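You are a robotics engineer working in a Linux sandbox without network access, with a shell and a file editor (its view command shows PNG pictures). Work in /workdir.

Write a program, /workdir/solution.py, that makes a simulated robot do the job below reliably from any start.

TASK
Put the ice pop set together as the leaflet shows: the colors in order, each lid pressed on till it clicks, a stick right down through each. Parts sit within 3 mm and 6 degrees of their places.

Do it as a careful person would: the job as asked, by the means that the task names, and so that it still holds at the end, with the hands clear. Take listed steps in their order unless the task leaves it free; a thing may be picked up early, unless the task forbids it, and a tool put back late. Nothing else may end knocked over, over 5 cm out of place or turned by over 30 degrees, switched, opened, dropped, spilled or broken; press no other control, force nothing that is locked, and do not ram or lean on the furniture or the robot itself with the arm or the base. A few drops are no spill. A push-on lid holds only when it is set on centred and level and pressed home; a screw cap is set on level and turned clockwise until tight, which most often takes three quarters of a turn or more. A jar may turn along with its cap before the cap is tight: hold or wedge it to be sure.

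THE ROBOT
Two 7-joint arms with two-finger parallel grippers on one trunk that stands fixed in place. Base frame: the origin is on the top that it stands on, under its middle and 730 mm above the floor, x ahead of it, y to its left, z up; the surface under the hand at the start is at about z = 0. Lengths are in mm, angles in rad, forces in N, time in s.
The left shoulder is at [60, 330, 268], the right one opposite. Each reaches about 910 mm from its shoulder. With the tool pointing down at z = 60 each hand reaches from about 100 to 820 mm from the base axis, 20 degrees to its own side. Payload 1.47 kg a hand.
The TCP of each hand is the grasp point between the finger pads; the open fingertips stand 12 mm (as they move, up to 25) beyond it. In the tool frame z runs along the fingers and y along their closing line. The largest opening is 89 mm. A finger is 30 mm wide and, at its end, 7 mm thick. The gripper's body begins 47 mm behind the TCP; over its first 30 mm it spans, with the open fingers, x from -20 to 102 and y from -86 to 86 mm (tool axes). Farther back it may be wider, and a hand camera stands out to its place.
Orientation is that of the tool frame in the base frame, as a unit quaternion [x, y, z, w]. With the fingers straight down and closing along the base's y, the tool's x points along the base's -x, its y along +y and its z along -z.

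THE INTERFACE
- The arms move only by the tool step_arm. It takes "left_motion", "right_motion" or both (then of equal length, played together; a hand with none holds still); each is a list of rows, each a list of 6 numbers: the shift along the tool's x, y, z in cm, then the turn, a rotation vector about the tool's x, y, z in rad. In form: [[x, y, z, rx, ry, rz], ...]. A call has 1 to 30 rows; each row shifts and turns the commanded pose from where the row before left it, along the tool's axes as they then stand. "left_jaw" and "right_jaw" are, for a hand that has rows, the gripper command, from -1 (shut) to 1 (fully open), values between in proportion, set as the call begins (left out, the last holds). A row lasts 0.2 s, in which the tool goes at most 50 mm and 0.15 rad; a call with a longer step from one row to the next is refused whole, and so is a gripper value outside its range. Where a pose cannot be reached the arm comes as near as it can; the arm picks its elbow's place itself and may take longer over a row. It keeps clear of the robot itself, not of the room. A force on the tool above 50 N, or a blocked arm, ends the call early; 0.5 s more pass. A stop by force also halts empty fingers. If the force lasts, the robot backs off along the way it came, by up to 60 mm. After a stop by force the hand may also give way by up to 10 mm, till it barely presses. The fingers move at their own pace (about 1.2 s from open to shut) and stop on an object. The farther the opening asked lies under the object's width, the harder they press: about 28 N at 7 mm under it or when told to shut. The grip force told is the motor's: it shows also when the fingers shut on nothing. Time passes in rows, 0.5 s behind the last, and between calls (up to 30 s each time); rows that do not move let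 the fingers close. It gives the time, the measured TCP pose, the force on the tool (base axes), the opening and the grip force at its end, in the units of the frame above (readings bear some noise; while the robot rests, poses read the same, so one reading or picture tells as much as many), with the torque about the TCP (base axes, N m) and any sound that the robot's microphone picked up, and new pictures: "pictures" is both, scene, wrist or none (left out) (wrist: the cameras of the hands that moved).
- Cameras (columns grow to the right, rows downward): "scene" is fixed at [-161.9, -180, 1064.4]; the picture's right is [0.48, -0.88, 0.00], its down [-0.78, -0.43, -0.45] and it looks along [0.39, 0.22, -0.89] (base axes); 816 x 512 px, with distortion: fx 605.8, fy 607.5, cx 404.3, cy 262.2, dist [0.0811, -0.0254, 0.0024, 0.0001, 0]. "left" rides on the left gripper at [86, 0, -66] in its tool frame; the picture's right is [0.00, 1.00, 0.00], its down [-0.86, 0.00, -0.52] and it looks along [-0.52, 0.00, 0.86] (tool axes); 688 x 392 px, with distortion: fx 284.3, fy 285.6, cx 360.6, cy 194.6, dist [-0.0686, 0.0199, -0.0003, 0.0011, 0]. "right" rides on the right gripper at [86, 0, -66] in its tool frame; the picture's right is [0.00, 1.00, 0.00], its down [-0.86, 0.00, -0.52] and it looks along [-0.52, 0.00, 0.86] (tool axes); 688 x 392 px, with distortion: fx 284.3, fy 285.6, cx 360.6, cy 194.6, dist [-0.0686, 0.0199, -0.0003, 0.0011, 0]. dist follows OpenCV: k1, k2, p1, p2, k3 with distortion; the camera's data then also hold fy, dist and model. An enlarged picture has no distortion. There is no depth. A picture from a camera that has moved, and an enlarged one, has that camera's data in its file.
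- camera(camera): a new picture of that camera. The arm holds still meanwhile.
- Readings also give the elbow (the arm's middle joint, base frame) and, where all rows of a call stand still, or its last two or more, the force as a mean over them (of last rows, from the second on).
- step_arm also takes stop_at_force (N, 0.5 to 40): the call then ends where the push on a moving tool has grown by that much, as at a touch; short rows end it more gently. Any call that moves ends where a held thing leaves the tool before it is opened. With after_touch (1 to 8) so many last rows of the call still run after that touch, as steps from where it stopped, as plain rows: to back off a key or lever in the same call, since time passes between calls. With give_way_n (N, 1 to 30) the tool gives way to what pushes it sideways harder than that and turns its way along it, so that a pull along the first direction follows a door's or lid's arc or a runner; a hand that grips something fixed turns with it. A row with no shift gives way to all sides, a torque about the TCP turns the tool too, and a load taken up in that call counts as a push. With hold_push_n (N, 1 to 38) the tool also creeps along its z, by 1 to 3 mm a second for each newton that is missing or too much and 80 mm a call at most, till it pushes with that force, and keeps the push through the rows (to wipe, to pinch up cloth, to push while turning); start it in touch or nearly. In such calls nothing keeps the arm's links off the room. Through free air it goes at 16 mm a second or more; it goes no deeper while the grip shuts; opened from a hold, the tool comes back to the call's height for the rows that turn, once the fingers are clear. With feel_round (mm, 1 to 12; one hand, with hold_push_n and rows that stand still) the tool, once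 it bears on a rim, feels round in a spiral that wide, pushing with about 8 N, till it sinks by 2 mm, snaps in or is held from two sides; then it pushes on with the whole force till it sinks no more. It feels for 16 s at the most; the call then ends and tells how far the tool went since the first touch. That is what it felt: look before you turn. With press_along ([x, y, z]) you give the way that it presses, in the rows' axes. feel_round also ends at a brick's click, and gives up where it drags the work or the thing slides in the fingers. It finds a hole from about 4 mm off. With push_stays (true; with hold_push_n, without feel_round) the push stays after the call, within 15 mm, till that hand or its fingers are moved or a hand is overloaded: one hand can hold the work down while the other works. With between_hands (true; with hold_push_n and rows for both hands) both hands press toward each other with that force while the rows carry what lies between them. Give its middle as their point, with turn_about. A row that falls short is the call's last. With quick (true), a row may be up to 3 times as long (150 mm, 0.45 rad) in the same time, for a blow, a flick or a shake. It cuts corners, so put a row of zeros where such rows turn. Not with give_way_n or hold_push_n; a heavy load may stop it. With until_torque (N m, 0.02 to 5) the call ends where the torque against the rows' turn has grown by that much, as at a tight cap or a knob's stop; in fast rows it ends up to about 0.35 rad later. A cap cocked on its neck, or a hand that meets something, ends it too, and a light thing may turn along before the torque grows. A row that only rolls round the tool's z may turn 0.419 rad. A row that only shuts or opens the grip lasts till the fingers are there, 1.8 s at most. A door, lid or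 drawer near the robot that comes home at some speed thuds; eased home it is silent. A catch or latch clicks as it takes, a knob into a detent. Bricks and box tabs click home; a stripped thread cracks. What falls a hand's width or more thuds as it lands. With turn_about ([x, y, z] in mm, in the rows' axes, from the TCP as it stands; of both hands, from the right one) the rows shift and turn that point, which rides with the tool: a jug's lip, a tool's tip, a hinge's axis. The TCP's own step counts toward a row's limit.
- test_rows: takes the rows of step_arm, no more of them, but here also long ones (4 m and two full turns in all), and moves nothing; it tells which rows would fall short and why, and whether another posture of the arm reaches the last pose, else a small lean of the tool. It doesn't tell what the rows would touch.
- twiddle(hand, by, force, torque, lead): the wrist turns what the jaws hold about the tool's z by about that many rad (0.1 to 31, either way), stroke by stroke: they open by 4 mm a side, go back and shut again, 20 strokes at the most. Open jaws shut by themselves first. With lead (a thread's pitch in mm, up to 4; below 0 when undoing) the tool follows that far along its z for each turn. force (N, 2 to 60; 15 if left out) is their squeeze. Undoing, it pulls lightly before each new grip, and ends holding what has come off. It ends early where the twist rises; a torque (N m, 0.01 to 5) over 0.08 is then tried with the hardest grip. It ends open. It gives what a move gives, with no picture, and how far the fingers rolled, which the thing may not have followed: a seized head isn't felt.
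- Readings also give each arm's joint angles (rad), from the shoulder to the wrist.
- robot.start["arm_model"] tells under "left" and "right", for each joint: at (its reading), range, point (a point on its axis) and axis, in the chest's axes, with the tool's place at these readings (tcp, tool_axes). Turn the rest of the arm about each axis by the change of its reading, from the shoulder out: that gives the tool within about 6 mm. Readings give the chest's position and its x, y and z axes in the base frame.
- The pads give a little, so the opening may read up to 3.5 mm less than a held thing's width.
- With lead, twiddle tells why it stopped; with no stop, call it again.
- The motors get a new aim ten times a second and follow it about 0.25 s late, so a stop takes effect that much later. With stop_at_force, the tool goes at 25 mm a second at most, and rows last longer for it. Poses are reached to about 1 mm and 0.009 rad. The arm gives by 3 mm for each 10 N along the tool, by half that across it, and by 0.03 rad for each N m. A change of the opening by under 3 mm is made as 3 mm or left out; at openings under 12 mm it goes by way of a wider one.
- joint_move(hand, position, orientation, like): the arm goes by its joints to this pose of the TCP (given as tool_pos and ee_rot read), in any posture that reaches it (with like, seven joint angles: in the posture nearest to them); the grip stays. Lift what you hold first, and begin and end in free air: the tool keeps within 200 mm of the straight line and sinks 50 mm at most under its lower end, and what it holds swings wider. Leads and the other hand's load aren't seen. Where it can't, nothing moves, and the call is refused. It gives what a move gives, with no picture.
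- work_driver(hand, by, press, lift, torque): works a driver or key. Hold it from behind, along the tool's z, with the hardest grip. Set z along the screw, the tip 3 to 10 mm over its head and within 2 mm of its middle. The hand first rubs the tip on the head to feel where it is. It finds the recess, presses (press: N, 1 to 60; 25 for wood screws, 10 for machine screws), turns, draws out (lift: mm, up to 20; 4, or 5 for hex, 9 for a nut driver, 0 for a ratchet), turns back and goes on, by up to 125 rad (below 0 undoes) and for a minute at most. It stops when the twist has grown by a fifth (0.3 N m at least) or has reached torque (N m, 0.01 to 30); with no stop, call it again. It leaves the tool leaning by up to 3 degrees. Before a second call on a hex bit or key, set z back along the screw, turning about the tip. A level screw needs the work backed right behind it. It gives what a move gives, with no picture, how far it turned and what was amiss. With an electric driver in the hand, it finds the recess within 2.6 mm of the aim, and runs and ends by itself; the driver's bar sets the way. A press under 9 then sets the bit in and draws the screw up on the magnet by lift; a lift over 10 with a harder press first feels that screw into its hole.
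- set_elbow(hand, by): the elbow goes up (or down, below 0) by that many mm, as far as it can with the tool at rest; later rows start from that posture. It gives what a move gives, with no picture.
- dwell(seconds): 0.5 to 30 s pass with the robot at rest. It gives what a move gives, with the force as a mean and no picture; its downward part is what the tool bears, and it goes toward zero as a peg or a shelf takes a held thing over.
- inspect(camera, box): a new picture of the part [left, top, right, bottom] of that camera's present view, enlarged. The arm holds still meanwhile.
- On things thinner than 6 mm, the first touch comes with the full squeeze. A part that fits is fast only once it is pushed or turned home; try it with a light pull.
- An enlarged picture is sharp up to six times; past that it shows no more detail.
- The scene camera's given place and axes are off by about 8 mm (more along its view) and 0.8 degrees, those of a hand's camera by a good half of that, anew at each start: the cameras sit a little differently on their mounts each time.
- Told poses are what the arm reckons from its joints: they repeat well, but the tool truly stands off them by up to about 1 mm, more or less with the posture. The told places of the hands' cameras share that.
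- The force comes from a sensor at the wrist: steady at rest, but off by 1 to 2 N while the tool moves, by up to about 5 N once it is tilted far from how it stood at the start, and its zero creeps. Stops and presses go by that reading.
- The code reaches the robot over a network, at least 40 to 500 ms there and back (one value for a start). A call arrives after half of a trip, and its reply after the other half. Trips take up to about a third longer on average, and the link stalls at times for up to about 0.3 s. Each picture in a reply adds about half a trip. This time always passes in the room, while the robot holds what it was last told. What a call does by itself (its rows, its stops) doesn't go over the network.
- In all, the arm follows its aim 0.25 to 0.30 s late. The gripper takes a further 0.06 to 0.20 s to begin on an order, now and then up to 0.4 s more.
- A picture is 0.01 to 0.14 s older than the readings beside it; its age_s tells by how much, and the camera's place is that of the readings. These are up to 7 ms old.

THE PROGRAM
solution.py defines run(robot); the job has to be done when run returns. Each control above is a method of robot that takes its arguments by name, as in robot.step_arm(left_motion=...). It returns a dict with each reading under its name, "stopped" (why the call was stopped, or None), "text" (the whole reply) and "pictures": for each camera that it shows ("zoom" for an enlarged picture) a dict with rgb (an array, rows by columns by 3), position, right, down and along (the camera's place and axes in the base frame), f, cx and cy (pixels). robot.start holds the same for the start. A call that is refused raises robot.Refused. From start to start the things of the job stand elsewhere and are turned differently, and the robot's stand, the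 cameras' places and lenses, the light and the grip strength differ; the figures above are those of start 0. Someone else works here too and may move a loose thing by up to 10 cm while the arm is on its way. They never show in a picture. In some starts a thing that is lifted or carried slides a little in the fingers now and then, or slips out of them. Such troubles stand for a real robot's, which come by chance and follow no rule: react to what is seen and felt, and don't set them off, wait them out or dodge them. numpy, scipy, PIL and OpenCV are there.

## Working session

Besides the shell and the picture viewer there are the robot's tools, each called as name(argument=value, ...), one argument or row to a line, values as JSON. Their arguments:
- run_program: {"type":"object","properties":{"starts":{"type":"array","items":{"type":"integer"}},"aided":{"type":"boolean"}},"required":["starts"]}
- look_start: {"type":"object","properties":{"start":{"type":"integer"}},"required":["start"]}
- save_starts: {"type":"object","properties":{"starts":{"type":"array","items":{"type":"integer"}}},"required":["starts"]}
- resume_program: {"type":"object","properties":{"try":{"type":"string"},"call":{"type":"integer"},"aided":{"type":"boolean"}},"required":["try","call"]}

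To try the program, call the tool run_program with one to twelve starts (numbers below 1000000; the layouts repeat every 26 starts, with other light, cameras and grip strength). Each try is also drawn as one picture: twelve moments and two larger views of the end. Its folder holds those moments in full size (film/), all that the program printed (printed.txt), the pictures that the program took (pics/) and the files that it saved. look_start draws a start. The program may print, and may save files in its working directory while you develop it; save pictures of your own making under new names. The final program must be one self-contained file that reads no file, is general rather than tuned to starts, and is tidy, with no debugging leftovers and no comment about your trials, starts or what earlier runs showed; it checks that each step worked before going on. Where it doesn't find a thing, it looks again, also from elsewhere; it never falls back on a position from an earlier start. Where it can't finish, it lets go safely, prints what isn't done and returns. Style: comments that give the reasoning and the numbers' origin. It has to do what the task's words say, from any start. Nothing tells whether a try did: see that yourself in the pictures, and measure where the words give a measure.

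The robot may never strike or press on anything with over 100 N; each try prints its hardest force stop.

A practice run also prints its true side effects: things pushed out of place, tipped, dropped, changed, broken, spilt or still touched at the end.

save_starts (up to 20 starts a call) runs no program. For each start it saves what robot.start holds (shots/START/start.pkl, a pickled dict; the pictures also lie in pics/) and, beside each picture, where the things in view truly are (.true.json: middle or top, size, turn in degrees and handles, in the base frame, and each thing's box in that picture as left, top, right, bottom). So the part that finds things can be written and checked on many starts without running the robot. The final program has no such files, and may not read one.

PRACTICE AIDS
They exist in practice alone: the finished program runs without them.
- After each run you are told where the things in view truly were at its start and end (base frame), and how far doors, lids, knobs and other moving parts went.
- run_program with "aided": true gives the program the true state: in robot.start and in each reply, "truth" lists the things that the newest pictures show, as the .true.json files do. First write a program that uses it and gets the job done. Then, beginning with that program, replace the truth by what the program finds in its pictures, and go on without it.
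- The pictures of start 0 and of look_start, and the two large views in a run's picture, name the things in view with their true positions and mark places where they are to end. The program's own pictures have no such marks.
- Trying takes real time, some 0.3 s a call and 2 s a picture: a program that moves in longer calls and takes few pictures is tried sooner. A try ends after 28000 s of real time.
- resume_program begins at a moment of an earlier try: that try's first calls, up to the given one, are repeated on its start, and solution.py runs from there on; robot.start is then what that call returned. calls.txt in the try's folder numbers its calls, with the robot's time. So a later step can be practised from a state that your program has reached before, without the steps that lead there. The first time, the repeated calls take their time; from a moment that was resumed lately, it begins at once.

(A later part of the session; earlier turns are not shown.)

run_program(
  starts=[133,134,135,136,137,138,139,140,141,142],
)

```text
start 133: the program ran to its end; ended at 1103 s after 741 calls; force stops 0; side effects: none; picture: runs/067_start133/film.png
truly, at the start (base frame, mm): drip tray middle [307.0, -136.0, 9.0], turned -46.0 degrees; end stand middle [309.0, 113.0, 41.0], turned -120.0 degrees; rack plate middle [359.0, -41.0, 5.0], turned -44.0 degrees; red pop mold middle [107.0, 199.0, 40.0], turned -131.0 degrees; wooden stick middle [541.0, -204.0, 73.0], turned -30.0 degrees; orange pop mold middle [181.0, -179.0, 40.0], turned 131.0 degrees; wooden stick middle [572.0, -222.0, 73.0], turned -30.0 degrees; yellow pop mold middle [222.0, 150.0, 40.0], turned 76.0 degrees; wooden stick middle [604.0, -240.0, 73.0], turned -30.0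 degrees; green pop mold middle [64.0, -181.0, 40.0], turned -167.0 degrees; wooden stick middle [635.0, -258.0, 73.0], turned -30.0 degrees; purple pop mold middle [143.0, 63.0, 40.0], turned 52.0 degrees; wooden stick middle [666.0, -276.0, 73.0], turned -30.0 degrees; red mold lid middle [406.0, -328.0, 12.0], turned -55.0 degrees; orange mold lid middle [398.0, -526.0, 12.0], turned -26.0 degrees; yellow mold lid middle [459.0, -389.0, 12.0], turned -58.0 degrees
truly, at the end (base frame, mm): drip tray middle [307.0, -135.0, 9.0], turned -46.0 degrees; end stand middle [403.0, -234.0, 45.0], turned -46.0 degrees; end stand middle [211.0, -36.0, 45.0], turned -46.0 degrees; rack plate middle [307.0, -135.0, 77.0], turned -46.0 degrees; red pop mold middle [236.0, -63.0, 60.0], turned -96.0 degrees; wooden stick middle [375.0, -208.0, 92.0], turned -30.0 degrees; orange pop mold middle [272.0, -99.0, 60.0], turned -169.0 degrees; wooden stick middle [340.0, -173.0, 91.0], turned -61.0 degrees; yellow pop mold middle [308.0, -135.0, 60.0], turned -41.0 degrees; wooden stick middle [307.0, -135.0, 92.0], turned -46.0 degrees; green pop mold middle [341.0, -173.0, 60.0], turned 61.0 degrees; wooden stick middle [272.0, -99.0, 92.0], turned -18.0 degrees; purple pop mold middle [376.0, -207.0, 60.0], turned -29.0 degrees; wooden stick middle [237.0, -64.0, 92.0], turned -15.0 degrees; red mold lid middle [236.0, -63.0, 103.0], turned -39.0 degrees; orange mold lid middle [272.0, -99.0, 103.0], turned 97.0 degrees

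start 134: the program ran to its end; ended at 1520 s after 930 calls; force stops 0; side effects: none; picture: runs/067_start134/film.png
truly, at the start (base frame, mm): drip tray middle [307.0, 155.0, 9.0], turned -97.0 degrees; end stand middle [285.0, 488.0, 41.0], turned -124.0 degrees; end stand middle [383.0, 409.0, 41.0], turned -165.0 degrees; rack plate middle [419.0, 161.0, 5.0], turned 90.0 degrees; red pop mold middle [174.0, 251.0, 40.0], turned 16.0 degrees; wooden stick middle [556.0, -58.0, 73.0], turned -129.0 degrees; wooden stick middle [533.0, -86.0, 73.0], turned -129.0 degrees; yellow pop mold middle [145.0, 537.0, 40.0], turned -63.0 degrees; wooden stick middle [510.0, -114.0, 73.0], turned -129.0 degrees; green pop mold middle [265.0, 552.0, 40.0], turned -90.0 degrees; wooden stick middle [487.0, -142.0, 73.0], turned -129.0 degrees; purple pop mold middle [457.0, 548.0, 40.0], turned 44.0 degrees; wooden stick middle [464.0, -170.0, 73.0], turned -129.0 degrees; red mold lid middle [382.0, -107.0, 12.0], turned -110.0 degrees; orange mold lid middle [197.0, -268.0, 12.0], turned 159.0 degrees; green mold lid middle [89.0, 67.0, 12.0], turned 5.0 degrees
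truly, at the end (base frame, mm): drip tray middle [307.0, 155.0, 9.0], turned -97.0 degrees; end stand middle [323.0, 291.0, 45.0], turned 83.0 degrees; end stand middle [291.0, 17.0, 45.0], turned -97.0 degrees; rack plate middle [307.0, 154.0, 77.0], turned 84.0 degrees; red pop mold middle [319.0, 254.0, 60.0], turned 83.0 degrees; wooden stick middle [296.0, 54.0, 92.0], turned -96.0 degrees; orange pop mold middle [313.0, 205.0, 60.0], turned -118.0 degrees; wooden stick middle [301.0, 104.0, 92.0], turned -109.0 degrees; yellow pop mold middle [306.0, 155.0, 60.0], turned 126.0 degrees; wooden stick middle [306.0, 155.0, 92.0], turned -110.0 degrees; green pop mold middle [302.0, 104.0, 60.0], turned 158.0 degrees; wooden stick middle [313.0, 204.0, 92.0], turned -110.0 degrees; purple pop mold middle [296.0, 54.0, 60.0], turned -21.0 degrees; wooden stick middle [319.0, 254.0, 92.0], turned 6.0 degrees; red mold lid middle [319.0, 254.0, 103.0], turned -55.0 degrees; orange mold lid middle [313.0, 205.0, 103.0], turned 62.0 degrees

start 135: the program ran to its end; ended at 1442 s after 809 calls; force stops 0; side effects: none; picture: runs/067_start135/film.png
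truly, at the start (base frame, mm): drip tray middle [304.0, -42.0, 9.0], turned -92.0 degrees; end stand middle [341.0, 195.0, 41.0], turned -10.0 degrees; end stand middle [317.0, 330.0, 41.0], turned -154.0 degrees; rack plate middle [445.0, -35.0, 5.0], turned 87.0 degrees; red pop mold middle [226.0, 176.0, 40.0], turned -177.0 degrees; wooden stick middle [418.0, -234.0, 73.0], turned -92.0 degrees; orange pop mold middle [179.0, -108.0, 40.0], turned 147.0 degrees; wooden stick middle [417.0, -270.0, 73.0], turned -92.0 degrees; wooden stick middle [415.0, -305.0, 73.0], turned -92.0 degrees; wooden stick middle [414.0, -341.0, 73.0], turned -92.0 degrees; purple pop mold middle [163.0, 33.0, 40.0], turned 60.0 degrees; wooden stick middle [412.0, -377.0, 73.0], turned -92.0 degrees; red mold lid middle [320.0, -318.0, 12.0], turned -107.0 degrees; orange mold lid middle [232.0, -483.0, 12.0], turned -6.0 degrees; yellow mold lid middle [268.0, -398.0, 12.0], turned 119.0 degrees; green mold lid middle [163.0, -251.0, 12.0], turned 167.0 degrees
truly, at the end (base frame, mm): drip tray middle [304.0, -42.0, 9.0], turned -92.0 degrees; end stand middle [299.0, -179.0, 45.0], turned -92.0 degrees; end stand middle [309.0, 96.0, 45.0], turned 88.0 degrees; rack plate middle [305.0, -41.0, 77.0], turned 88.0 degrees; red pop mold middle [308.0, 58.0, 60.0], turned -164.0 degrees; wooden stick middle [301.0, -141.0, 92.0], turned -61.0 degrees; orange pop mold middle [306.0, 9.0, 60.0], turned 130.0 degrees; wooden stick middle [303.0, -92.0, 92.0], turned -77.0 degrees; yellow pop mold middle [304.0, -41.0, 60.0], turned -5.0 degrees; wooden stick middle [304.0, -41.0, 92.0], turned -76.0 degrees; green pop mold middle [303.0, -92.0, 60.0], turned 41.0 degrees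; wooden stick middle [306.0, 8.0, 92.0], turned -76.0 degrees; purple pop mold middle [300.0, -141.0, 60.0], turned 47.0 degrees; wooden stick middle [309.0, 58.0, 92.0], turned -76.0 degrees; red mold lid middle [308.0, 58.0, 103.0], turned -113.0 degrees; orange mold lid middle [306.0, 9.0, 103.0], turned 126.0 degrees

start 136: the program ran to its end; ended at 1573 s after 838 calls; force stops 0; side effects: none; picture: runs/067_start136/film.png
truly, at the start (base frame, mm): drip tray middle [244.0, -138.0, 9.0], turned -50.0 degrees; end stand middle [54.0, -137.0, 41.0], turned 163.0 degrees; rack plate middle [358.0, -60.0, 5.0], turned -34.0 degrees; red pop mold middle [212.0, 104.0, 40.0], turned -100.0 degrees; wooden stick middle [506.0, -227.0, 73.0], turned -28.0 degrees; orange pop mold middle [223.0, -337.0, 40.0], turned 158.0 degrees; wooden stick middle [538.0, -245.0, 73.0], turned -28.0 degrees; yellow pop mold middle [89.0, 74.0, 40.0], turned 80.0 degrees; wooden stick middle [570.0, -262.0, 73.0], turned -28.0 degrees; green pop mold middle [128.0, -240.0, 40.0], turned -59.0 degrees; wooden stick middle [601.0, -279.0, 73.0], turned -28.0 degrees; purple pop mold middle [92.0, 196.0, 40.0], turned 8.0 degrees; wooden stick middle [633.0, -296.0, 73.0], turned -28.0 degrees; red mold lid middle [469.0, -372.0, 12.0], turned -43.0 degrees; orange mold lid middle [317.0, -541.0, 12.0], turned 121.0 degrees; yellow mold lid middle [399.0, -505.0, 12.0], turned -5.0 degrees
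truly, at the end (base frame, mm): drip tray middle [243.0, -139.0, 9.0], turned -50.0 degrees; end stand middle [155.0, -32.0, 45.0], turned 130.0 degrees; end stand middle [331.0, -245.0, 45.0], turned -50.0 degrees; rack plate middle [242.0, -138.0, 77.0], turned -50.0 degrees; red pop mold middle [178.0, -62.0, 60.0], turned -76.0 degrees; wooden stick middle [177.0, -62.0, 92.0], turned -4.0 degrees; orange pop mold middle [211.0, -101.0, 60.0], turned -66.0 degrees; wooden stick middle [210.0, -101.0, 92.0], turned -51.0 degrees; yellow pop mold middle [241.0, -139.0, 60.0], turned 105.0 degrees; wooden stick middle [240.0, -138.0, 92.0], turned -35.0 degrees; green pop mold middle [273.0, -176.0, 60.0], turned -6.0 degrees; wooden stick middle [272.0, -176.0, 92.0], turned -51.0 degrees; purple pop mold middle [306.0, -214.0, 60.0], turned -127.0 degrees; wooden stick middle [306.0, -214.0, 92.0], turned -6.0 degrees; red mold lid middle [178.0, -62.0, 103.0], turned 96.0 degrees; orange mold lid middle [211.0, -101.0, 103.0], turned -142.0 degrees

start 137: the program ran to its end; ended at 1310 s after 838 calls; force stops 0; side effects: none; picture: runs/067_start137/film.png
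truly, at the start (base frame, mm): drip tray middle [309.0, -21.0, 9.0], turned -89.0 degrees; end stand middle [544.0, 290.0, 41.0], turned -174.0 degrees; end stand middle [268.0, 192.0, 41.0], turned -111.0 degrees; rack plate middle [431.0, -92.0, 5.0], turned -80.0 degrees; red pop mold middle [354.0, 229.0, 40.0], turned 15.0 degrees; wooden stick middle [431.0, -307.0, 73.0], turned -107.0 degrees; orange pop mold middle [185.0, 39.0, 40.0], turned -98.0 degrees; wooden stick middle [420.0, -341.0, 73.0], turned -107.0 degrees; yellow pop mold middle [83.0, 79.0, 40.0], turned -26.0 degrees; wooden stick middle [410.0, -376.0, 73.0], turned -107.0 degrees; green pop mold middle [413.0, 136.0, 40.0], turned -170.0 degrees; wooden stick middle [399.0, -410.0, 73.0], turned -107.0 degrees; purple pop mold middle [191.0, 225.0, 40.0], turned -60.0 degrees; wooden stick middle [388.0, -444.0, 73.0], turned -107.0 degrees; red mold lid middle [294.0, -285.0, 12.0], turned -94.0 degrees; orange mold lid middle [185.0, -521.0, 12.0], turned 165.0 degrees
truly, at the end (base frame, mm): drip tray middle [310.0, -21.0, 9.0], turned -89.0 degrees; end stand middle [308.0, 118.0, 45.0], turned 91.0 degrees; end stand middle [312.0, -159.0, 45.0], turned -89.0 degrees; rack plate middle [311.0, -20.0, 77.0], turned -89.0 degrees; red pop mold middle [309.0, 80.0, 60.0], turned -25.0 degrees; wooden stick middle [311.0, -121.0, 92.0], turned -59.0 degrees; orange pop mold middle [310.0, 29.0, 60.0], turned -76.0 degrees; wooden stick middle [311.0, -69.0, 92.0], turned -73.0 degrees; yellow pop mold middle [310.0, -20.0, 60.0], turned -20.0 degrees; wooden stick middle [310.0, -20.0, 92.0], turned -72.0 degrees; green pop mold middle [311.0, -69.0, 60.0], turned -168.0 degrees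; wooden stick middle [310.0, 29.0, 92.0], turned -72.0 degrees; purple pop mold middle [312.0, -121.0, 60.0], turned 47.0 degrees; wooden stick middle [309.0, 79.0, 92.0], turned -72.0 degrees; red mold lid middle [309.0, 80.0, 103.0], turned -121.0 degrees; orange mold lid middle [310.0, 29.0, 103.0], turned -124.0 degrees

start 138: the program ran to its end; ended at 1648 s after 869 calls; force stops 0; side effects: none; picture: runs/067_start138/film.png
truly, at the start (base frame, mm): drip tray middle [318.0, -136.0, 9.0], turned -90.0 degrees; end stand middle [204.0, -154.0, 41.0], turned 1.0 degrees; rack plate middle [421.0, -168.0, 5.0], turned -89.0 degrees; red pop mold middle [339.0, 191.0, 40.0], turned 159.0 degrees; wooden stick middle [505.0, -376.0, 73.0], turned -115.0 degrees; orange pop mold middle [432.0, 216.0, 40.0], turned -44.0 degrees; wooden stick middle [490.0, -409.0, 73.0], turned -115.0 degrees; yellow pop mold middle [96.0, 198.0, 40.0], turned -39.0 degrees; wooden stick middle [475.0, -441.0, 73.0], turned -115.0 degrees; green pop mold middle [507.0, 213.0, 40.0], turned 12.0 degrees; wooden stick middle [460.0, -474.0, 73.0], turned -115.0 degrees; wooden stick middle [445.0, -507.0, 73.0], turned -115.0 degrees; red mold lid middle [336.0, -353.0, 12.0], turned -82.0 degrees; orange mold lid middle [146.0, -450.0, 12.0], turned 81.0 degrees; yellow mold lid middle [258.0, -484.0, 12.0], turned 22.0 degrees; green mold lid middle [129.0, -258.0, 12.0], turned 161.0 degrees
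truly, at the end (base frame, mm): drip tray middle [318.0, -136.0, 9.0], turned -90.0 degrees; end stand middle [318.0, -275.0, 45.0], turned 90.0 degrees; end stand middle [318.0, 1.0, 45.0], turned -90.0 degrees; rack plate middle [318.0, -137.0, 77.0], turned -90.0 degrees; red pop mold middle [318.0, -37.0, 60.0], turned 44.0 degrees; wooden stick middle [319.0, -238.0, 92.0], turned -90.0 degrees; orange pop mold middle [318.0, -86.0, 60.0], turned -44.0 degrees; wooden stick middle [319.0, -185.0, 92.0], turned -61.0 degrees; yellow pop mold middle [317.0, -136.0, 60.0], turned -50.0 degrees; wooden stick middle [316.0, -136.0, 92.0], turned -58.0 degrees; green pop mold middle [319.0, -186.0, 60.0], turned -68.0 degrees; wooden stick middle [317.0, -86.0, 92.0], turned -59.0 degrees; purple pop mold middle [318.0, -237.0, 60.0], turned -120.0 degrees; wooden stick middle [318.0, -37.0, 92.0], turned -60.0 degrees; red mold lid middle [318.0, -37.0, 103.0], turned 67.0 degrees; orange mold lid middle [318.0, -86.0, 103.0], turned -127.0 degrees

start 139: the program ran to its end; ended at 1351 s after 797 calls; force stops 0; side effects: none; picture: runs/067_start139/film.png
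truly, at the start (base frame, mm): drip tray middle [310.0, 60.0, 9.0], turned -90.0 degrees; end stand middle [322.0, 286.0, 41.0], turned 121.0 degrees; end stand middle [135.0, 241.0, 41.0], turned -82.0 degrees; rack plate middle [466.0, 76.0, 5.0], turned -83.0 degrees; red pop mold middle [216.0, 483.0, 40.0], turned 17.0 degrees; wooden stick middle [475.0, -174.0, 73.0], turned -117.0 degrees; orange pop mold middle [346.0, 535.0, 40.0], turned -66.0 degrees; wooden stick middle [459.0, -206.0, 73.0], turned -117.0 degrees; yellow pop mold middle [231.0, 347.0, 40.0], turned 59.0 degrees; wooden stick middle [442.0, -238.0, 73.0], turned -117.0 degrees; green pop mold middle [427.0, 327.0, 40.0], turned -165.0 degrees; wooden stick middle [426.0, -270.0, 73.0], turned -117.0 degrees; purple pop mold middle [513.0, 346.0, 40.0], turned 76.0 degrees; wooden stick middle [409.0, -302.0, 73.0], turned -117.0 degrees; red mold lid middle [308.0, -193.0, 12.0], turned -92.0 degrees; yellow mold lid middle [84.0, -204.0, 12.0], turned 30.0 degrees
truly, at the end (base frame, mm): drip tray middle [311.0, 60.0, 9.0], turned -90.0 degrees; end stand middle [312.0, 199.0, 45.0], turned 90.0 degrees; end stand middle [311.0, -77.0, 45.0], turned -90.0 degrees; rack plate middle [312.0, 62.0, 77.0], turned -90.0 degrees; red pop mold middle [312.0, 161.0, 60.0], turned -75.0 degrees; wooden stick middle [311.0, -39.0, 92.0], turned -90.0 degrees; orange pop mold middle [311.0, 111.0, 60.0], turned 175.0 degrees; wooden stick middle [312.0, 10.0, 92.0], turned -121.0 degrees; yellow pop mold middle [312.0, 61.0, 60.0], turned 169.0 degrees; wooden stick middle [312.0, 61.0, 92.0], turned -143.0 degrees; green pop mold middle [312.0, 11.0, 60.0], turned 105.0 degrees; wooden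 stick middle [311.0, 111.0, 92.0], turned -122.0 degrees; purple pop mold middle [311.0, -38.0, 60.0], turned 36.0 degrees; wooden stick middle [312.0, 160.0, 92.0], turned -121.0 degrees; red mold lid middle [312.0, 161.0, 103.0], turned -105.0 degrees; orange mold lid middle [311.0, 111.0, 103.0], turned -125.0 degrees

start 140: the program ran to its end; ended at 1569 s after 882 calls; force stops 0; side effects: none; picture: runs/067_start140/film.png
truly, at the start (base frame, mm): drip tray middle [356.0, -145.0, 9.0], turned -91.0 degrees; end stand middle [467.0, -72.0, 41.0], turned 34.0 degrees; end stand middle [120.0, 97.0, 41.0], turned -126.0 degrees; rack plate middle [112.0, -112.0, 5.0], turned -93.0 degrees; red pop mold middle [463.0, 17.0, 40.0], turned -172.0 degrees; wooden stick middle [417.0, -399.0, 73.0], turned -81.0 degrees; orange pop mold middle [451.0, 98.0, 40.0], turned 75.0 degrees; wooden stick middle [422.0, -434.0, 73.0], turned -81.0 degrees; yellow pop mold middle [201.0, 159.0, 40.0], turned 136.0 degrees; wooden stick middle [428.0, -470.0, 73.0], turned -81.0 degrees; green pop mold middle [492.0, 238.0, 40.0], turned -139.0 degrees; wooden stick middle [433.0, -506.0, 73.0], turned -81.0 degrees; purple pop mold middle [328.0, 185.0, 40.0], turned 156.0 degrees; wooden stick middle [439.0, -541.0, 73.0], turned -81.0 degrees; red mold lid middle [294.0, -384.0, 12.0], turned -92.0 degrees; orange mold lid middle [181.0, -540.0, 12.0], turned -89.0 degrees
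truly, at the end (base frame, mm): drip tray middle [356.0, -145.0, 9.0], turned -91.0 degrees; end stand middle [354.0, -283.0, 45.0], turned 89.0 degrees; end stand middle [357.0, -7.0, 45.0], turned 89.0 degrees; rack plate middle [356.0, -146.0, 77.0], turned 89.0 degrees; red pop mold middle [357.0, -45.0, 60.0], turned 167.0 degrees; wooden stick middle [354.0, -245.0, 92.0], turned -60.0 degrees; orange pop mold middle [357.0, -96.0, 60.0], turned 66.0 degrees; wooden stick middle [354.0, -195.0, 92.0], turned -75.0 degrees; yellow pop mold middle [356.0, -146.0, 60.0], turned 150.0 degrees; wooden stick middle [356.0, -146.0, 92.0], turned -61.0 degrees; green pop mold middle [354.0, -195.0, 60.0], turned 147.0 degrees; wooden stick middle [356.0, -97.0, 92.0], turned -62.0 degrees; purple pop mold middle [354.0, -245.0, 60.0], turned 158.0 degrees; wooden stick middle [357.0, -45.0, 92.0], turned -61.0 degrees; red mold lid middle [357.0, -45.0, 103.0], turned 21.0 degrees; orange mold lid middle [357.0, -96.0, 103.0], turned 19.0 degrees

start 141: the program ran to its end; ended at 1365 s after 889 calls; force stops 0; side effects: none; picture: runs/067_start141/film.png
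truly, at the start (base frame, mm): drip tray middle [238.0, -47.0, 9.0], turned 99.0 degrees; end stand middle [407.0, 264.0, 41.0], turned -60.0 degrees; end stand middle [72.0, 244.0, 41.0], turned 60.0 degrees; rack plate middle [453.0, 35.0, 5.0], turned 90.0 degrees; red pop mold middle [248.0, 224.0, 40.0], turned -77.0 degrees; wooden stick middle [423.0, -306.0, 73.0], turned -97.0 degrees; orange pop mold middle [310.0, 325.0, 40.0], turned -53.0 degrees; wooden stick middle [419.0, -342.0, 73.0], turned -97.0 degrees; yellow pop mold middle [86.0, 92.0, 40.0], turned 169.0 degrees; wooden stick middle [414.0, -377.0, 73.0], turned -97.0 degrees; green pop mold middle [178.0, 354.0, 40.0], turned 112.0 degrees; wooden stick middle [410.0, -413.0, 73.0], turned -97.0 degrees; purple pop mold middle [333.0, 189.0, 40.0], turned 17.0 degrees; wooden stick middle [405.0, -449.0, 73.0], turned -97.0 degrees; red mold lid middle [427.0, -243.0, 12.0], turned -89.0 degrees; orange mold lid middle [329.0, -503.0, 12.0], turned -2.0 degrees
truly, at the end (base frame, mm): drip tray middle [239.0, -46.0, 9.0], turned 99.0 degrees; end stand middle [261.0, -182.0, 45.0], turned -81.0 degrees; end stand middle [218.0, 90.0, 45.0], turned 99.0 degrees; rack plate middle [240.0, -45.0, 77.0], turned 99.0 degrees; red pop mold middle [255.0, -144.0, 60.0], turned -51.0 degrees; wooden stick middle [223.0, 52.0, 92.0], turned -37.0 degrees; orange pop mold middle [246.0, -95.0, 60.0], turned -137.0 degrees; wooden stick middle [232.0, 3.0, 92.0], turned -67.0 degrees; yellow pop mold middle [240.0, -46.0, 60.0], turned -167.0 degrees; wooden stick middle [240.0, -46.0, 92.0], turned -67.0 degrees; green pop mold middle [231.0, 3.0, 60.0], turned 43.0 degrees; wooden stick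 middle [247.0, -95.0, 92.0], turned -82.0 degrees; purple pop mold middle [223.0, 53.0, 60.0], turned 54.0 degrees; wooden stick middle [255.0, -145.0, 92.0], turned -97.0 degrees; red mold lid middle [255.0, -144.0, 103.0], turned -106.0 degrees; orange mold lid middle [246.0, -95.0, 103.0], turned 122.0 degrees

start 142: the program ran to its end; ended at 1138 s after 799 calls; force stops 0; side effects: none; picture: runs/067_start142/film.png
truly, at the start (base frame, mm): drip tray middle [358.0, -146.0, 9.0], turned -49.0 degrees; end stand middle [158.0, 12.0, 41.0], turned 33.0 degrees; end stand middle [522.0, -48.0, 41.0], turned -154.0 degrees; rack plate middle [473.0, -100.0, 5.0], turned -42.0 degrees; red pop mold middle [139.0, -216.0, 40.0], turned -38.0 degrees; wooden stick middle [666.0, -200.0, 73.0], turned -31.0 degrees; orange pop mold middle [280.0, -306.0, 40.0], turned 68.0 degrees; wooden stick middle [697.0, -219.0, 73.0], turned -31.0 degrees; yellow pop mold middle [210.0, 145.0, 40.0], turned -104.0 degrees; wooden stick middle [728.0, -237.0, 73.0], turned -31.0 degrees; green pop mold middle [108.0, 127.0, 40.0], turned -9.0 degrees; wooden stick middle [759.0, -255.0, 73.0], turned -31.0 degrees; purple pop mold middle [22.0, -129.0, 40.0], turned 40.0 degrees; wooden stick middle [790.0, -274.0, 73.0], turned -31.0 degrees; red mold lid middle [521.0, -334.0, 12.0], turned -56.0 degrees; orange mold lid middle [483.0, -589.0, 12.0], turned 127.0 degrees
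truly, at the end (base frame, mm): drip tray middle [358.0, -146.0, 9.0], turned -49.0 degrees; end stand middle [268.0, -42.0, 45.0], turned -49.0 degrees; end stand middle [449.0, -251.0, 45.0], turned -49.0 degrees; rack plate middle [359.0, -147.0, 77.0], turned -49.0 degrees; red pop mold middle [292.0, -72.0, 60.0], turned -65.0 degrees; wooden stick middle [292.0, -72.0, 92.0], turned -26.0 degrees; orange pop mold middle [325.0, -108.0, 60.0], turned 92.0 degrees; wooden stick middle [325.0, -108.0, 92.0], turned -37.0 degrees; yellow pop mold middle [357.0, -147.0, 60.0], turned 118.0 degrees; wooden stick middle [357.0, -147.0, 92.0], turned -50.0 degrees; green pop mold middle [391.0, -185.0, 60.0], turned -65.0 degrees; wooden stick middle [391.0, -185.0, 92.0], turned -39.0 degrees; purple pop mold middle [423.0, -222.0, 60.0], turned 151.0 degrees; wooden stick middle [423.0, -223.0, 92.0], turned 71.0 degrees; red mold lid middle [292.0, -72.0, 103.0], turned 65.0 degrees; orange mold lid middle [325.0, -108.0, 103.0], turned -148.0 degrees
```

```bash
cd /workdir && ls runs/067_start136 | head -20; cat runs/067_start1{33,34,35,36,37,38,39,40,41,42}/printed.txt | head; grep -l "truly, at the end" -r runs/067_start136 runs/066_start123 2>/dev/null; ls tmp/*.py | xargs grep -l "truly" 
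```

```text
calls.txt
film
film.png
pics
printed.txt
solution.py
tmp/final_a.py
tmp/final_b.py
```

```bash
cd /workdir && cat > tmp/chk.py <<'E'
import numpy as np
# tray x y yaw | stands | plate | molds red..purple | sticks (any order)
D={133:"307 -135 -46|403 -234 211 -36|307 -135|236 -63 272 -99 308 -135 341 -173 376 -207|375 -208 340 -173 307 -135 272 -99 237 -64",
134:"307 155 -97|323 291 291 17|307 154|319 254 313 205 306 155 302 104 296 54|296 54 301 104 306 155 313 204 319 254",
135:"304 -42 -92|299 -179 309 96|305 -41|308 58 306 9 304 -41 303 -92 300 -141|301 -141 303 -92 304 -41 306 8 309 58",
136:"243 -139 -50|155 -32 331 -245|242 -138|178 -62 211 -101 241 -139 273 -176 306 -214|177 -62 210 -101 240 -138 272 -176 306 -214",
137:"310 -21 -89|308 118 312 -159|311 -20|309 80 310 29 310 -20 311 -69 312 -121|311 -121 311 -69 310 -20 310 29 309 79",
138:"318 -136 -90|318 -275 318 1|318 -137|318 -37 318 -86 317 -136 319 -186 318 -237|319 -238 319 -185 316 -136 317 -86 318 -37",
139:"311 60 -90|312 199 311 -77|312 62|312 161 311 111 312 61 312 11 311 -38|311 -39 312 10 312 61 311 111 312 160",
140:"356 -145 -91|354 -283 357 -7|356 -146|357 -45 357 -96 356 -146 354 -195 354 -245|354 -245 354 -195 356 -146 356 -97 357 -45",
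141:"239 -46 99|261 -182 218 90|240 -45|255 -144 246 -95 240 -46 231 3 223 53|223 52 232 3 240 -46 247 -95 255 -145",
142:"358 -146 -49|268 -42 449 -251|359 -147|292 -72 325 -108 357 -147 391 -185 423 -222|292 -72 325 -108 357 -147 391 -185 423 -223"}
for k,s in D.items():
    t,st,pl,mo,sk=[np.array(x.split(),float) for x in s.split('|')]; u=np.array([np.cos(np.radians(t[2])),np.sin(np.radians(t[2]))])
    def off(v,xs):
        v=v.reshape(-1,2)-t[:2]; return np.linalg.norm(v[:,None]-np.outer(xs,u),axis=2).min(1)
    X=np.arange(-100,101,50); m=np.linalg.norm(mo.reshape(-1,2)-t[:2]-np.outer(X,u),axis=1)
    print(k,'stands %.1f plate %.1f molds %.1f sticks'%(off(st,[-138,138]).max(),off(pl,[0]).max(),m.max()),off(sk,X).round(1))
E
python tmp/chk.py; ls runs/067_start136/pics | grep zoom | grep png | sort -n | tail -9 | tr '\n' ' '; tail -45 runs/067_start136/calls.txt | awk '{printf "%s:%s ",$1,substr($4,1,5)}'
```

```text
133 stands 0.3 plate 0.0 molds 2.2 sticks [1.8 2.7 0.  0.3 1.1]
134 stands 1.3 plate 1.0 molds 2.1 sticks [2.1 1.4 1.  0.6 0.3]
135 stands 0.9 plate 1.4 molds 1.1 sticks [1.1 0.7 1.  0.3 1.5]
136 stands 1.5 plate 1.4 molds 2.5 sticks [1.8 0.9 3.2 3.4 2.1]
137 stands 1.1 plate 1.4 molds 2.0 sticks [0.7 2.  1.  0.9 0.7]
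138 stands 1.0 plate 1.0 molds 1.0 sticks [2.2 1.4 2.  1.  1. ]
139 stands 1.4 plate 2.2 molds 2.0 sticks [1.  1.  1.4 1.  1. ]
140 stands 1.4 plate 1.0 molds 1.1 sticks [0.3 1.1 1.  2.2 0.7]
141 stands 0.7 plate 1.4 molds 1.0 sticks [0.8 0.9 1.  0.4 0.4]
142 stands 1.0 plate 1.4 molds 1.5 sticks [1.5 0.3 1.4 1.3 1.6]
838_zoom.png 850_zoom.png 854_zoom.png 867_zoom.png 871_zoom.png 881_zoom.png 885_zoom.png 889_zoom.png 893_zoom.png 793:joint 794:test_ 795:step_ 796:inspe 797:step_ 798:step_ 799:step_ 800:step_ 801:step_ 802:step_ 803:step_ 804:step_ 805:step_ 806:joint 807:dwell 808:inspe 809:joint 810:test_ 811:step_ 812:inspe 813:step_ 814:step_ 815:step_ 816:step_ 817:step_ 818:step_ 819:joint 820:joint 821:dwell 822:inspe 823:joint 824:joint 825:dwell 826:inspe 827:joint 828:joint 829:dwell 830:inspe 831:joint 832:joint 833:dwell 834:inspe 835:joint 836:joint 837:joint 
```

View /workdir/runs/067_start136/film.png

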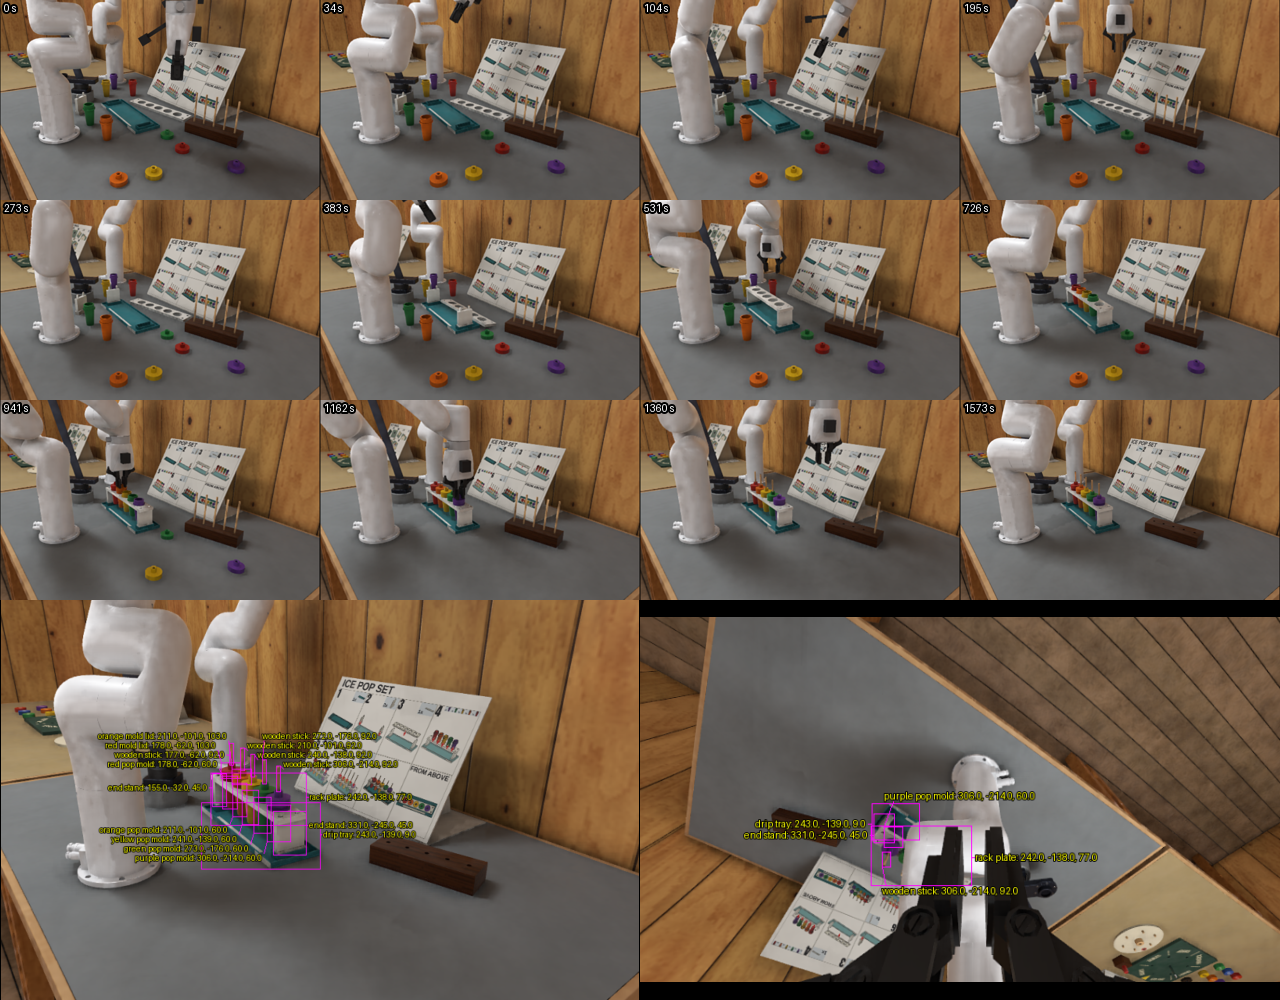

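```bash
cd /workdir; md5sum solution.py tmp/final_b.py; ls -d */ | head -50; ls -d */*067* 2>/dev/null; ls -d 067* 2>/dev/null; cat tmp/chk.py
```

```text
9377b7f41b207abc25366fca7355d964  solution.py
9377b7f41b207abc25366fca7355d964  tmp/final_b.py
pics/
runs/
shots/
src/
start0/
tmp/
runs/067_start133
runs/067_start134
runs/067_start135
runs/067_start136
runs/067_start137
runs/067_start138
runs/067_start139
runs/067_start140
runs/067_start141
runs/067_start142
import numpy as np
# tray x y yaw | stands | plate | molds red..purple | sticks (any order)
D={133:"307 -135 -46|403 -234 211 -36|307 -135|236 -63 272 -99 308 -135 341 -173 376 -207|375 -208 340 -173 307 -135 272 -99 237 -64",
134:"307 155 -97|323 291 291 17|307 154|319 254 313 205 306 155 302 104 296 54|296 54 301 104 306 155 313 204 319 254",
135:"304 -42 -92|299 -179 309 96|305 -41|308 58 306 9 304 -41 303 -92 300 -141|301 -141 303 -92 304 -41 306 8 309 58",
136:"243 -139 -50|155 -32 331 -245|242 -138|178 -62 211 -101 241 -139 273 -176 306 -214|177 -62 210 -101 240 -138 272 -176 306 -214",
137:"310 -21 -89|308 118 312 -159|311 -20|309 80 310 29 310 -20 311 -69 312 -121|311 -121 311 -69 310 -20 310 29 309 79",
138:"318 -136 -90|318 -275 318 1|318 -137|318 -37 318 -86 317 -136 319 -186 318 -237|319 -238 319 -185 316 -136 317 -86 318 -37",
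139:"311 60 -90|312 199 311 -77|312 62|312 161 311 111 312 61 312 11 311 -38|311 -39 312 10 312 61 311 111 312 160",
140:"356 -145 -91|354 -283 357 -7|356 -146|357 -45 357 -96 356 -146 354 -195 354 -245|354 -245 354 -195 356 -146 356 -97 357 -45",
141:"239 -46 99|261 -182 218 90|240 -45|255 -144 246 -95 240 -46 231 3 223 53|223 52 232 3 240 -46 247 -95 255 -145",
142:"358 -146 -49|268 -42 449 -251|359 -147|292 -72 325 -108 357 -147 391 -185 423 -222|292 -72 325 -108 357 -147 391 -185 423 -223"}
for k,s in D.items():
    t,st,pl,mo,sk=[np.array(x.split(),float) for x in s.split('|')]; u=np.array([np.cos(np.radians(t[2])),np.sin(np.radians(t[2]))])
    def off(v,xs):
        v=v.reshape(-1,2)-t[:2]; return np.linalg.norm(v[:,None]-np.outer(xs,u),axis=2).min(1)
    X=np.arange(-100,101,50); m=np.linalg.norm(mo.reshape(-1,2)-t[:2]-np.outer(X,u),axis=1)
    print(k,'stands %.1f plate %.1f molds %.1f sticks'%(off(st,[-138,138]).max(),off(pl,[0]).max(),m.max()),off(sk,X).round(1))
```

```bash
cd /workdir; wc -l solution.py src/*.py; cat src/k_job.py
```

```text
  2512 solution.py
   341 src/a_geometry.py
   225 src/b_vision.py
   184 src/c_fitting.py
   149 src/d_finding.py
   238 src/e_arms.py
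   251 src/f_robot.py
   291 src/g_survey.py
   294 src/h_planning.py
   362 src/i_handling.py
   184 src/k_job.py
    75 src/z_dev.py
  5106 total


# ---------------------------------------------------------------------------------------------
# The job
# ---------------------------------------------------------------------------------------------

MOVES = 12              # the most that one part is given, with relays and mishaps
# The plate's play on the pegs and a mold's in the plate add up to nearly 4 mm. Of the 3 mm allowed,
# the stick's play in the lid takes 0.5 and the measure's doubt as much again.
CENTRED = 1.7


class Assembly(Handler):
    """Works through the leaflet."""

    def steps(self):
        """The leaflet's steps, each as a list of (part, seat)."""
        yield [(stand, Seat([self.tray], frame((x, 0, TRAY_FLOOR)), SOCKET_TOP - TRAY_FLOOR))
               for stand, x in zip(self.stands, (-SOCKET_X, SOCKET_X))]
        yield [(self.plate, Seat(self.stands, frame(STAND_TOP * UP), PEG_TOP - STAND_TOP))]
        if self.plate.pose[:3, 0] @ self.tray.pose[:3, 0] < 0:
            self.plate.pose = self.plate.pose @ frame(yaw=180)
        hung = PLATE_TOP - COLLAR_UNDERSIDE
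        yield [(mold, Seat([self.plate], frame((PITCH * (k - 2), 0, hung)), COLLAR_UNDERSIDE))
               for k, mold in enumerate(self.molds)]
        yield [(lid, Seat([mold], frame(LID_ON_MOLD * UP), MOLD_TOP - LID_ON_MOLD))
               for lid, mold in zip(self.lids, self.molds)]
        below = LID_ON_MOLD - MOLD_FLOOR
        yield [(stick, Seat([lid], frame(-below * UP), LID_TOP + below))
               for stick, lid in zip(self.sticks, self.lids)]

    def still_to_do(self):
        """What is left of the first step that is not done."""
        left = ([(part, seat) for part, seat in step if not part.seated] for step in self.steps())
        return next(filter(None, left), [])

    def next_move(self, to_do):
        """(part, plan). What has fallen into the tray comes first, as it may be in the others' way.
        A part that cannot go on from where it is is taken out into the open. Where that cannot be
        done, ways that have failed are tried again, and then its neighbours moved."""
        seats, parts = dict(to_do), [part for part, _ in to_do]
        while True:
            for part in filter(self.in_tray, self.known()):
                if plan := (part in seats and self.route(part, seats[part])) or self.clear_away(part, [part]):
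                    return part, plan
                if move := self.uncover(part):
                    return move
            for part, seat in to_do:
                if plan := self.route(part, seat):
                    return part, plan
            stuck = [part for part in parts if not self.ways_to(part, part.pose)]
            for thing in stuck if self.failed else self.neighbours(parts):
                if plan := self.clear_away(thing, parts):
                    return thing, plan
            if not self.failed:
                raise Blocked(f"no hand can take the {parts[0].name} to its place")
            self.failed.clear()

    def uncover(self, part):
        """(thing, plan) that takes the nearest mold out of the rack, or at last the plate off it; None
        if no hand would get at the part even then. The steps build the rack up again afterwards."""
        things = self.things
        self.things = [thing for thing in things if thing in self.stands or not thing.seated]
        ways = self.ways_to(part, part.pose, tight=True)
        self.things = things
        covers = [mold for mold in self.molds if mold.seated] or [self.plate] * self.plate.seated
        for cover in sorted(covers, key=lambda cover: np.linalg.norm(cover.middle - part.middle)):
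            self.regroup(cover)
            if plan := ways and self.clear_away(cover, [part]):
                return cover, plan
        self.regroup()
        return None

    def regroup(self, leaving=None):
        """A mold that is out of the rack, or leaving it, counts as one thing with its lid and stick."""
        for mold, lid, stick in zip(self.molds, self.lids, self.sticks):
            whole = lid.seated and (mold is leaving or not mold.seated)
            if whole != (mold.shape is POP):
                mold.shape = POP if whole else MOLD
                for rider, height in ((lid, LID_ON_MOLD), (stick, MOLD_FLOOR))[:1 + stick.seated]:
                    rider.pose = None if whole else shifted(mold.pose, height * UP)
                    rider.base = None if whole else self.tray

    def move(self, part, plan):
        """One move of a part. After a mishap the hand is emptied and the things are found again,
        so that the next move starts from what is truly there."""
        note("PLAN", part.name, plan.arm.hand, "tilt", plan.grip.tilt, "width", plan.grip.width, "cost", plan.cost, "relay" * (not (plan.seat and plan.seat.supports)), plan.pick, plan.place)
        arm, tool = plan.arm, plan.pick
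        try:
            self.pick(part, plan)
            if not plan.seat:
                self.put_aside(arm)
                raise Missing(part, "has been set down by feel")
            tool = plan.place
            self.place(part, plan)
        except Trouble as trouble:
            note("TROUBLE", trouble)
            lost = [trouble.thing] if isinstance(trouble, Missing) else []
            if not isinstance(trouble, Dropped):
                self.failed.append((arm, tool))
            if arm.load:
                lost.append(part)
                with contextlib.suppress(Dropped):
                    self.put_aside(arm)
            self.let_go(arm, arm.gap + 10 * isinstance(trouble, Dropped))
            if isinstance(trouble, Dropped) and distance(part.pose, part.former) < 40:
                part.pose, lost = part.former, []       # it has hardly left its place; the next look tells
            for thing in lost:
                self.find_again(thing)
        checkpoint(self, part.name)

    def assemble(self):
        self.floor = CRUISE - 15
        self.stands.sort(key=lambda stand: carry(inverse(self.tray.pose), stand.middle)[0])
        moves = collections.Counter()
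        while to_do := self.still_to_do():
            part, plan = self.next_move(to_do)
            moves[part] += 1
            if moves[part] > MOVES:
                raise Trouble(f"the {part.name} would not go into its place")
            self.move(part, plan)
            self.regroup()
        self.centre_molds()

    def measure_set(self):
        """The way from each lid to its place over the tray. Lids and tray are measured in the same
        pictures, one picture at a time, so that the arm's errors cancel."""
        places = np.array([(PITCH * (k - 2), 0) for k in range(len(self.lids))])
        for arm in sorted(self.arms, key=lambda arm: arm.parked):
            sums, weights = np.zeros(places.shape), np.zeros(len(places))
            for view in self.circle(arm, self.tray):
                (tray, trust), *lids = [
                    fit([view], thing, Solids(self.known(thing)), (3, 3, 0, 0, 0, bool(thing.shape.period)))
                    for thing in (self.tray, *self.lids)]
                weight = smoothstep(np.minimum([share for _, share in lids], trust), GOOD_FIT, 0.8)
                sums += weight[:, None] * [(inverse(tray) @ pose)[:2, 3] for pose, _ in lids]
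                weights += weight
            if weights.min() > 1:
                note("SEEN", arm.hand, *(sums / weights[:, None] - places), weights)
                return (places - sums / weights[:, None]) @ self.tray.pose[:3, :2].T
        raise Trouble("the finished set could not be measured")

    def centre_molds(self):
        """Pressing lids and feeding sticks in shifts the molds within their play. Each that is too
        far off is taken by its lid's chimney, with the stick between the fingers, and moved back."""
        for rounds_left in range(6, -1, -1):
            off = [(k, way) for k, way in enumerate(self.measure_set()) if np.linalg.norm(way) > CENTRED]
            if not off:
                return
            for k, way in off if rounds_left else ():
                with contextlib.suppress(Trouble):      # the next measure tells what has come of it
                    # Each nudge drags the plate, and with it the other molds, along by about a tenth.
                    self.nudge(self.lids[k], self.molds[k], way / (0.9 + 0.1 * len(off)))
            checkpoint(self, "nudge")
        raise Trouble("off their middles: " + ", ".join(
            f"the {self.molds[k].name} by {np.linalg.norm(way):.1f} mm" for k, way in off))

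    def nudge(self, lid, mold, way):
        options = [(*self.approach(arm, grip, lid, lid.pose, CRUISE, [mold]), arm, grip)
                   for arm in self.arms for grip in GRIPS[LID] if not (grip.lean or grip.slant)]
        cost, tool, arm, grip = min(options, key=lambda each: each[0] + 10 * each[2].parked + each[3].cost)
        if not np.isfinite(cost):
            raise Blocked(f"no hand can get at the {lid.name}")
        try:
            self.grasp(lid, Plan(cost, arm, grip, lid.pose, tool), RACK_TOP)
            lid.pose = shifted(lid.pose, way)
            goal = lid.pose @ inverse(lid.grip)
            for _ in range(4):
                if np.linalg.norm((goal - arm.pose)[:2, 3]) > 0.4:
                    self.glide(arm, goal, pause=2)
            note("NUDGE", lid.name, arm.hand, way, "left", (goal - arm.pose)[:3, 3], "force", arm.force)
        except Blocked:
            self.failed.append((arm, tool))
            raise
        finally:
            self.let_go(arm, grip.opening, RACK_TOP)

    def withdraw(self):
        """Empties the hands and takes them away from the set."""
        for arm in sorted(self.arms, key=lambda arm: not arm.load):
            with contextlib.suppress(Trouble):
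                if arm.load:
                    self.put_aside(arm)
                self.park(arm)
```

```bash
cd /workdir; ls runs/067_start134; head -20 runs/067_start134/calls.txt | cut -c1-250; for d in runs/067_*; do echo $d $(wc -l < $d/calls.txt) $(grep -ci "left the\|slip\|thud" $d/calls.txt) $(tail -1 $d/calls.txt | cut -c1-80); done
```

```text
calls.txt
film
film.png
pics
printed.txt
solution.py
1 1.9 s step_arm
2 2.1 s camera
3 4.6 s step_arm
4 4.8 s camera
5 8.3 s joint_move
6 10.9 s joint_move
7 13.5 s joint_move
8 15.8 s joint_move
9 18.2 s joint_move
10 19.4 s dwell
11 19.6 s camera
12 22.8 s joint_move
13 24.0 s dwell
14 24.2 s camera
15 27.4 s joint_move
16 28.7 s dwell
17 28.9 s camera
18 32.2 s joint_move
19 33.5 s dwell
20 33.7 s camera
runs/067_start133 741 0 741 1103.4 s joint_move
runs/067_start134 930 0 930 1519.6 s joint_move
runs/067_start135 809 0 809 1441.4 s joint_move
runs/067_start136 837 0 837 1572.5 s joint_move
runs/067_start137 836 0 836 1309.8 s joint_move
runs/067_start138 869 0 869 1647.4 s joint_move
runs/067_start139 797 0 797 1350.5 s joint_move
runs/067_start140 882 0 882 1569.0 s joint_move
runs/067_start141 889 0 889 1364.8 s joint_move
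runs/067_start142 799 0 799 1137.6 s joint_move
```

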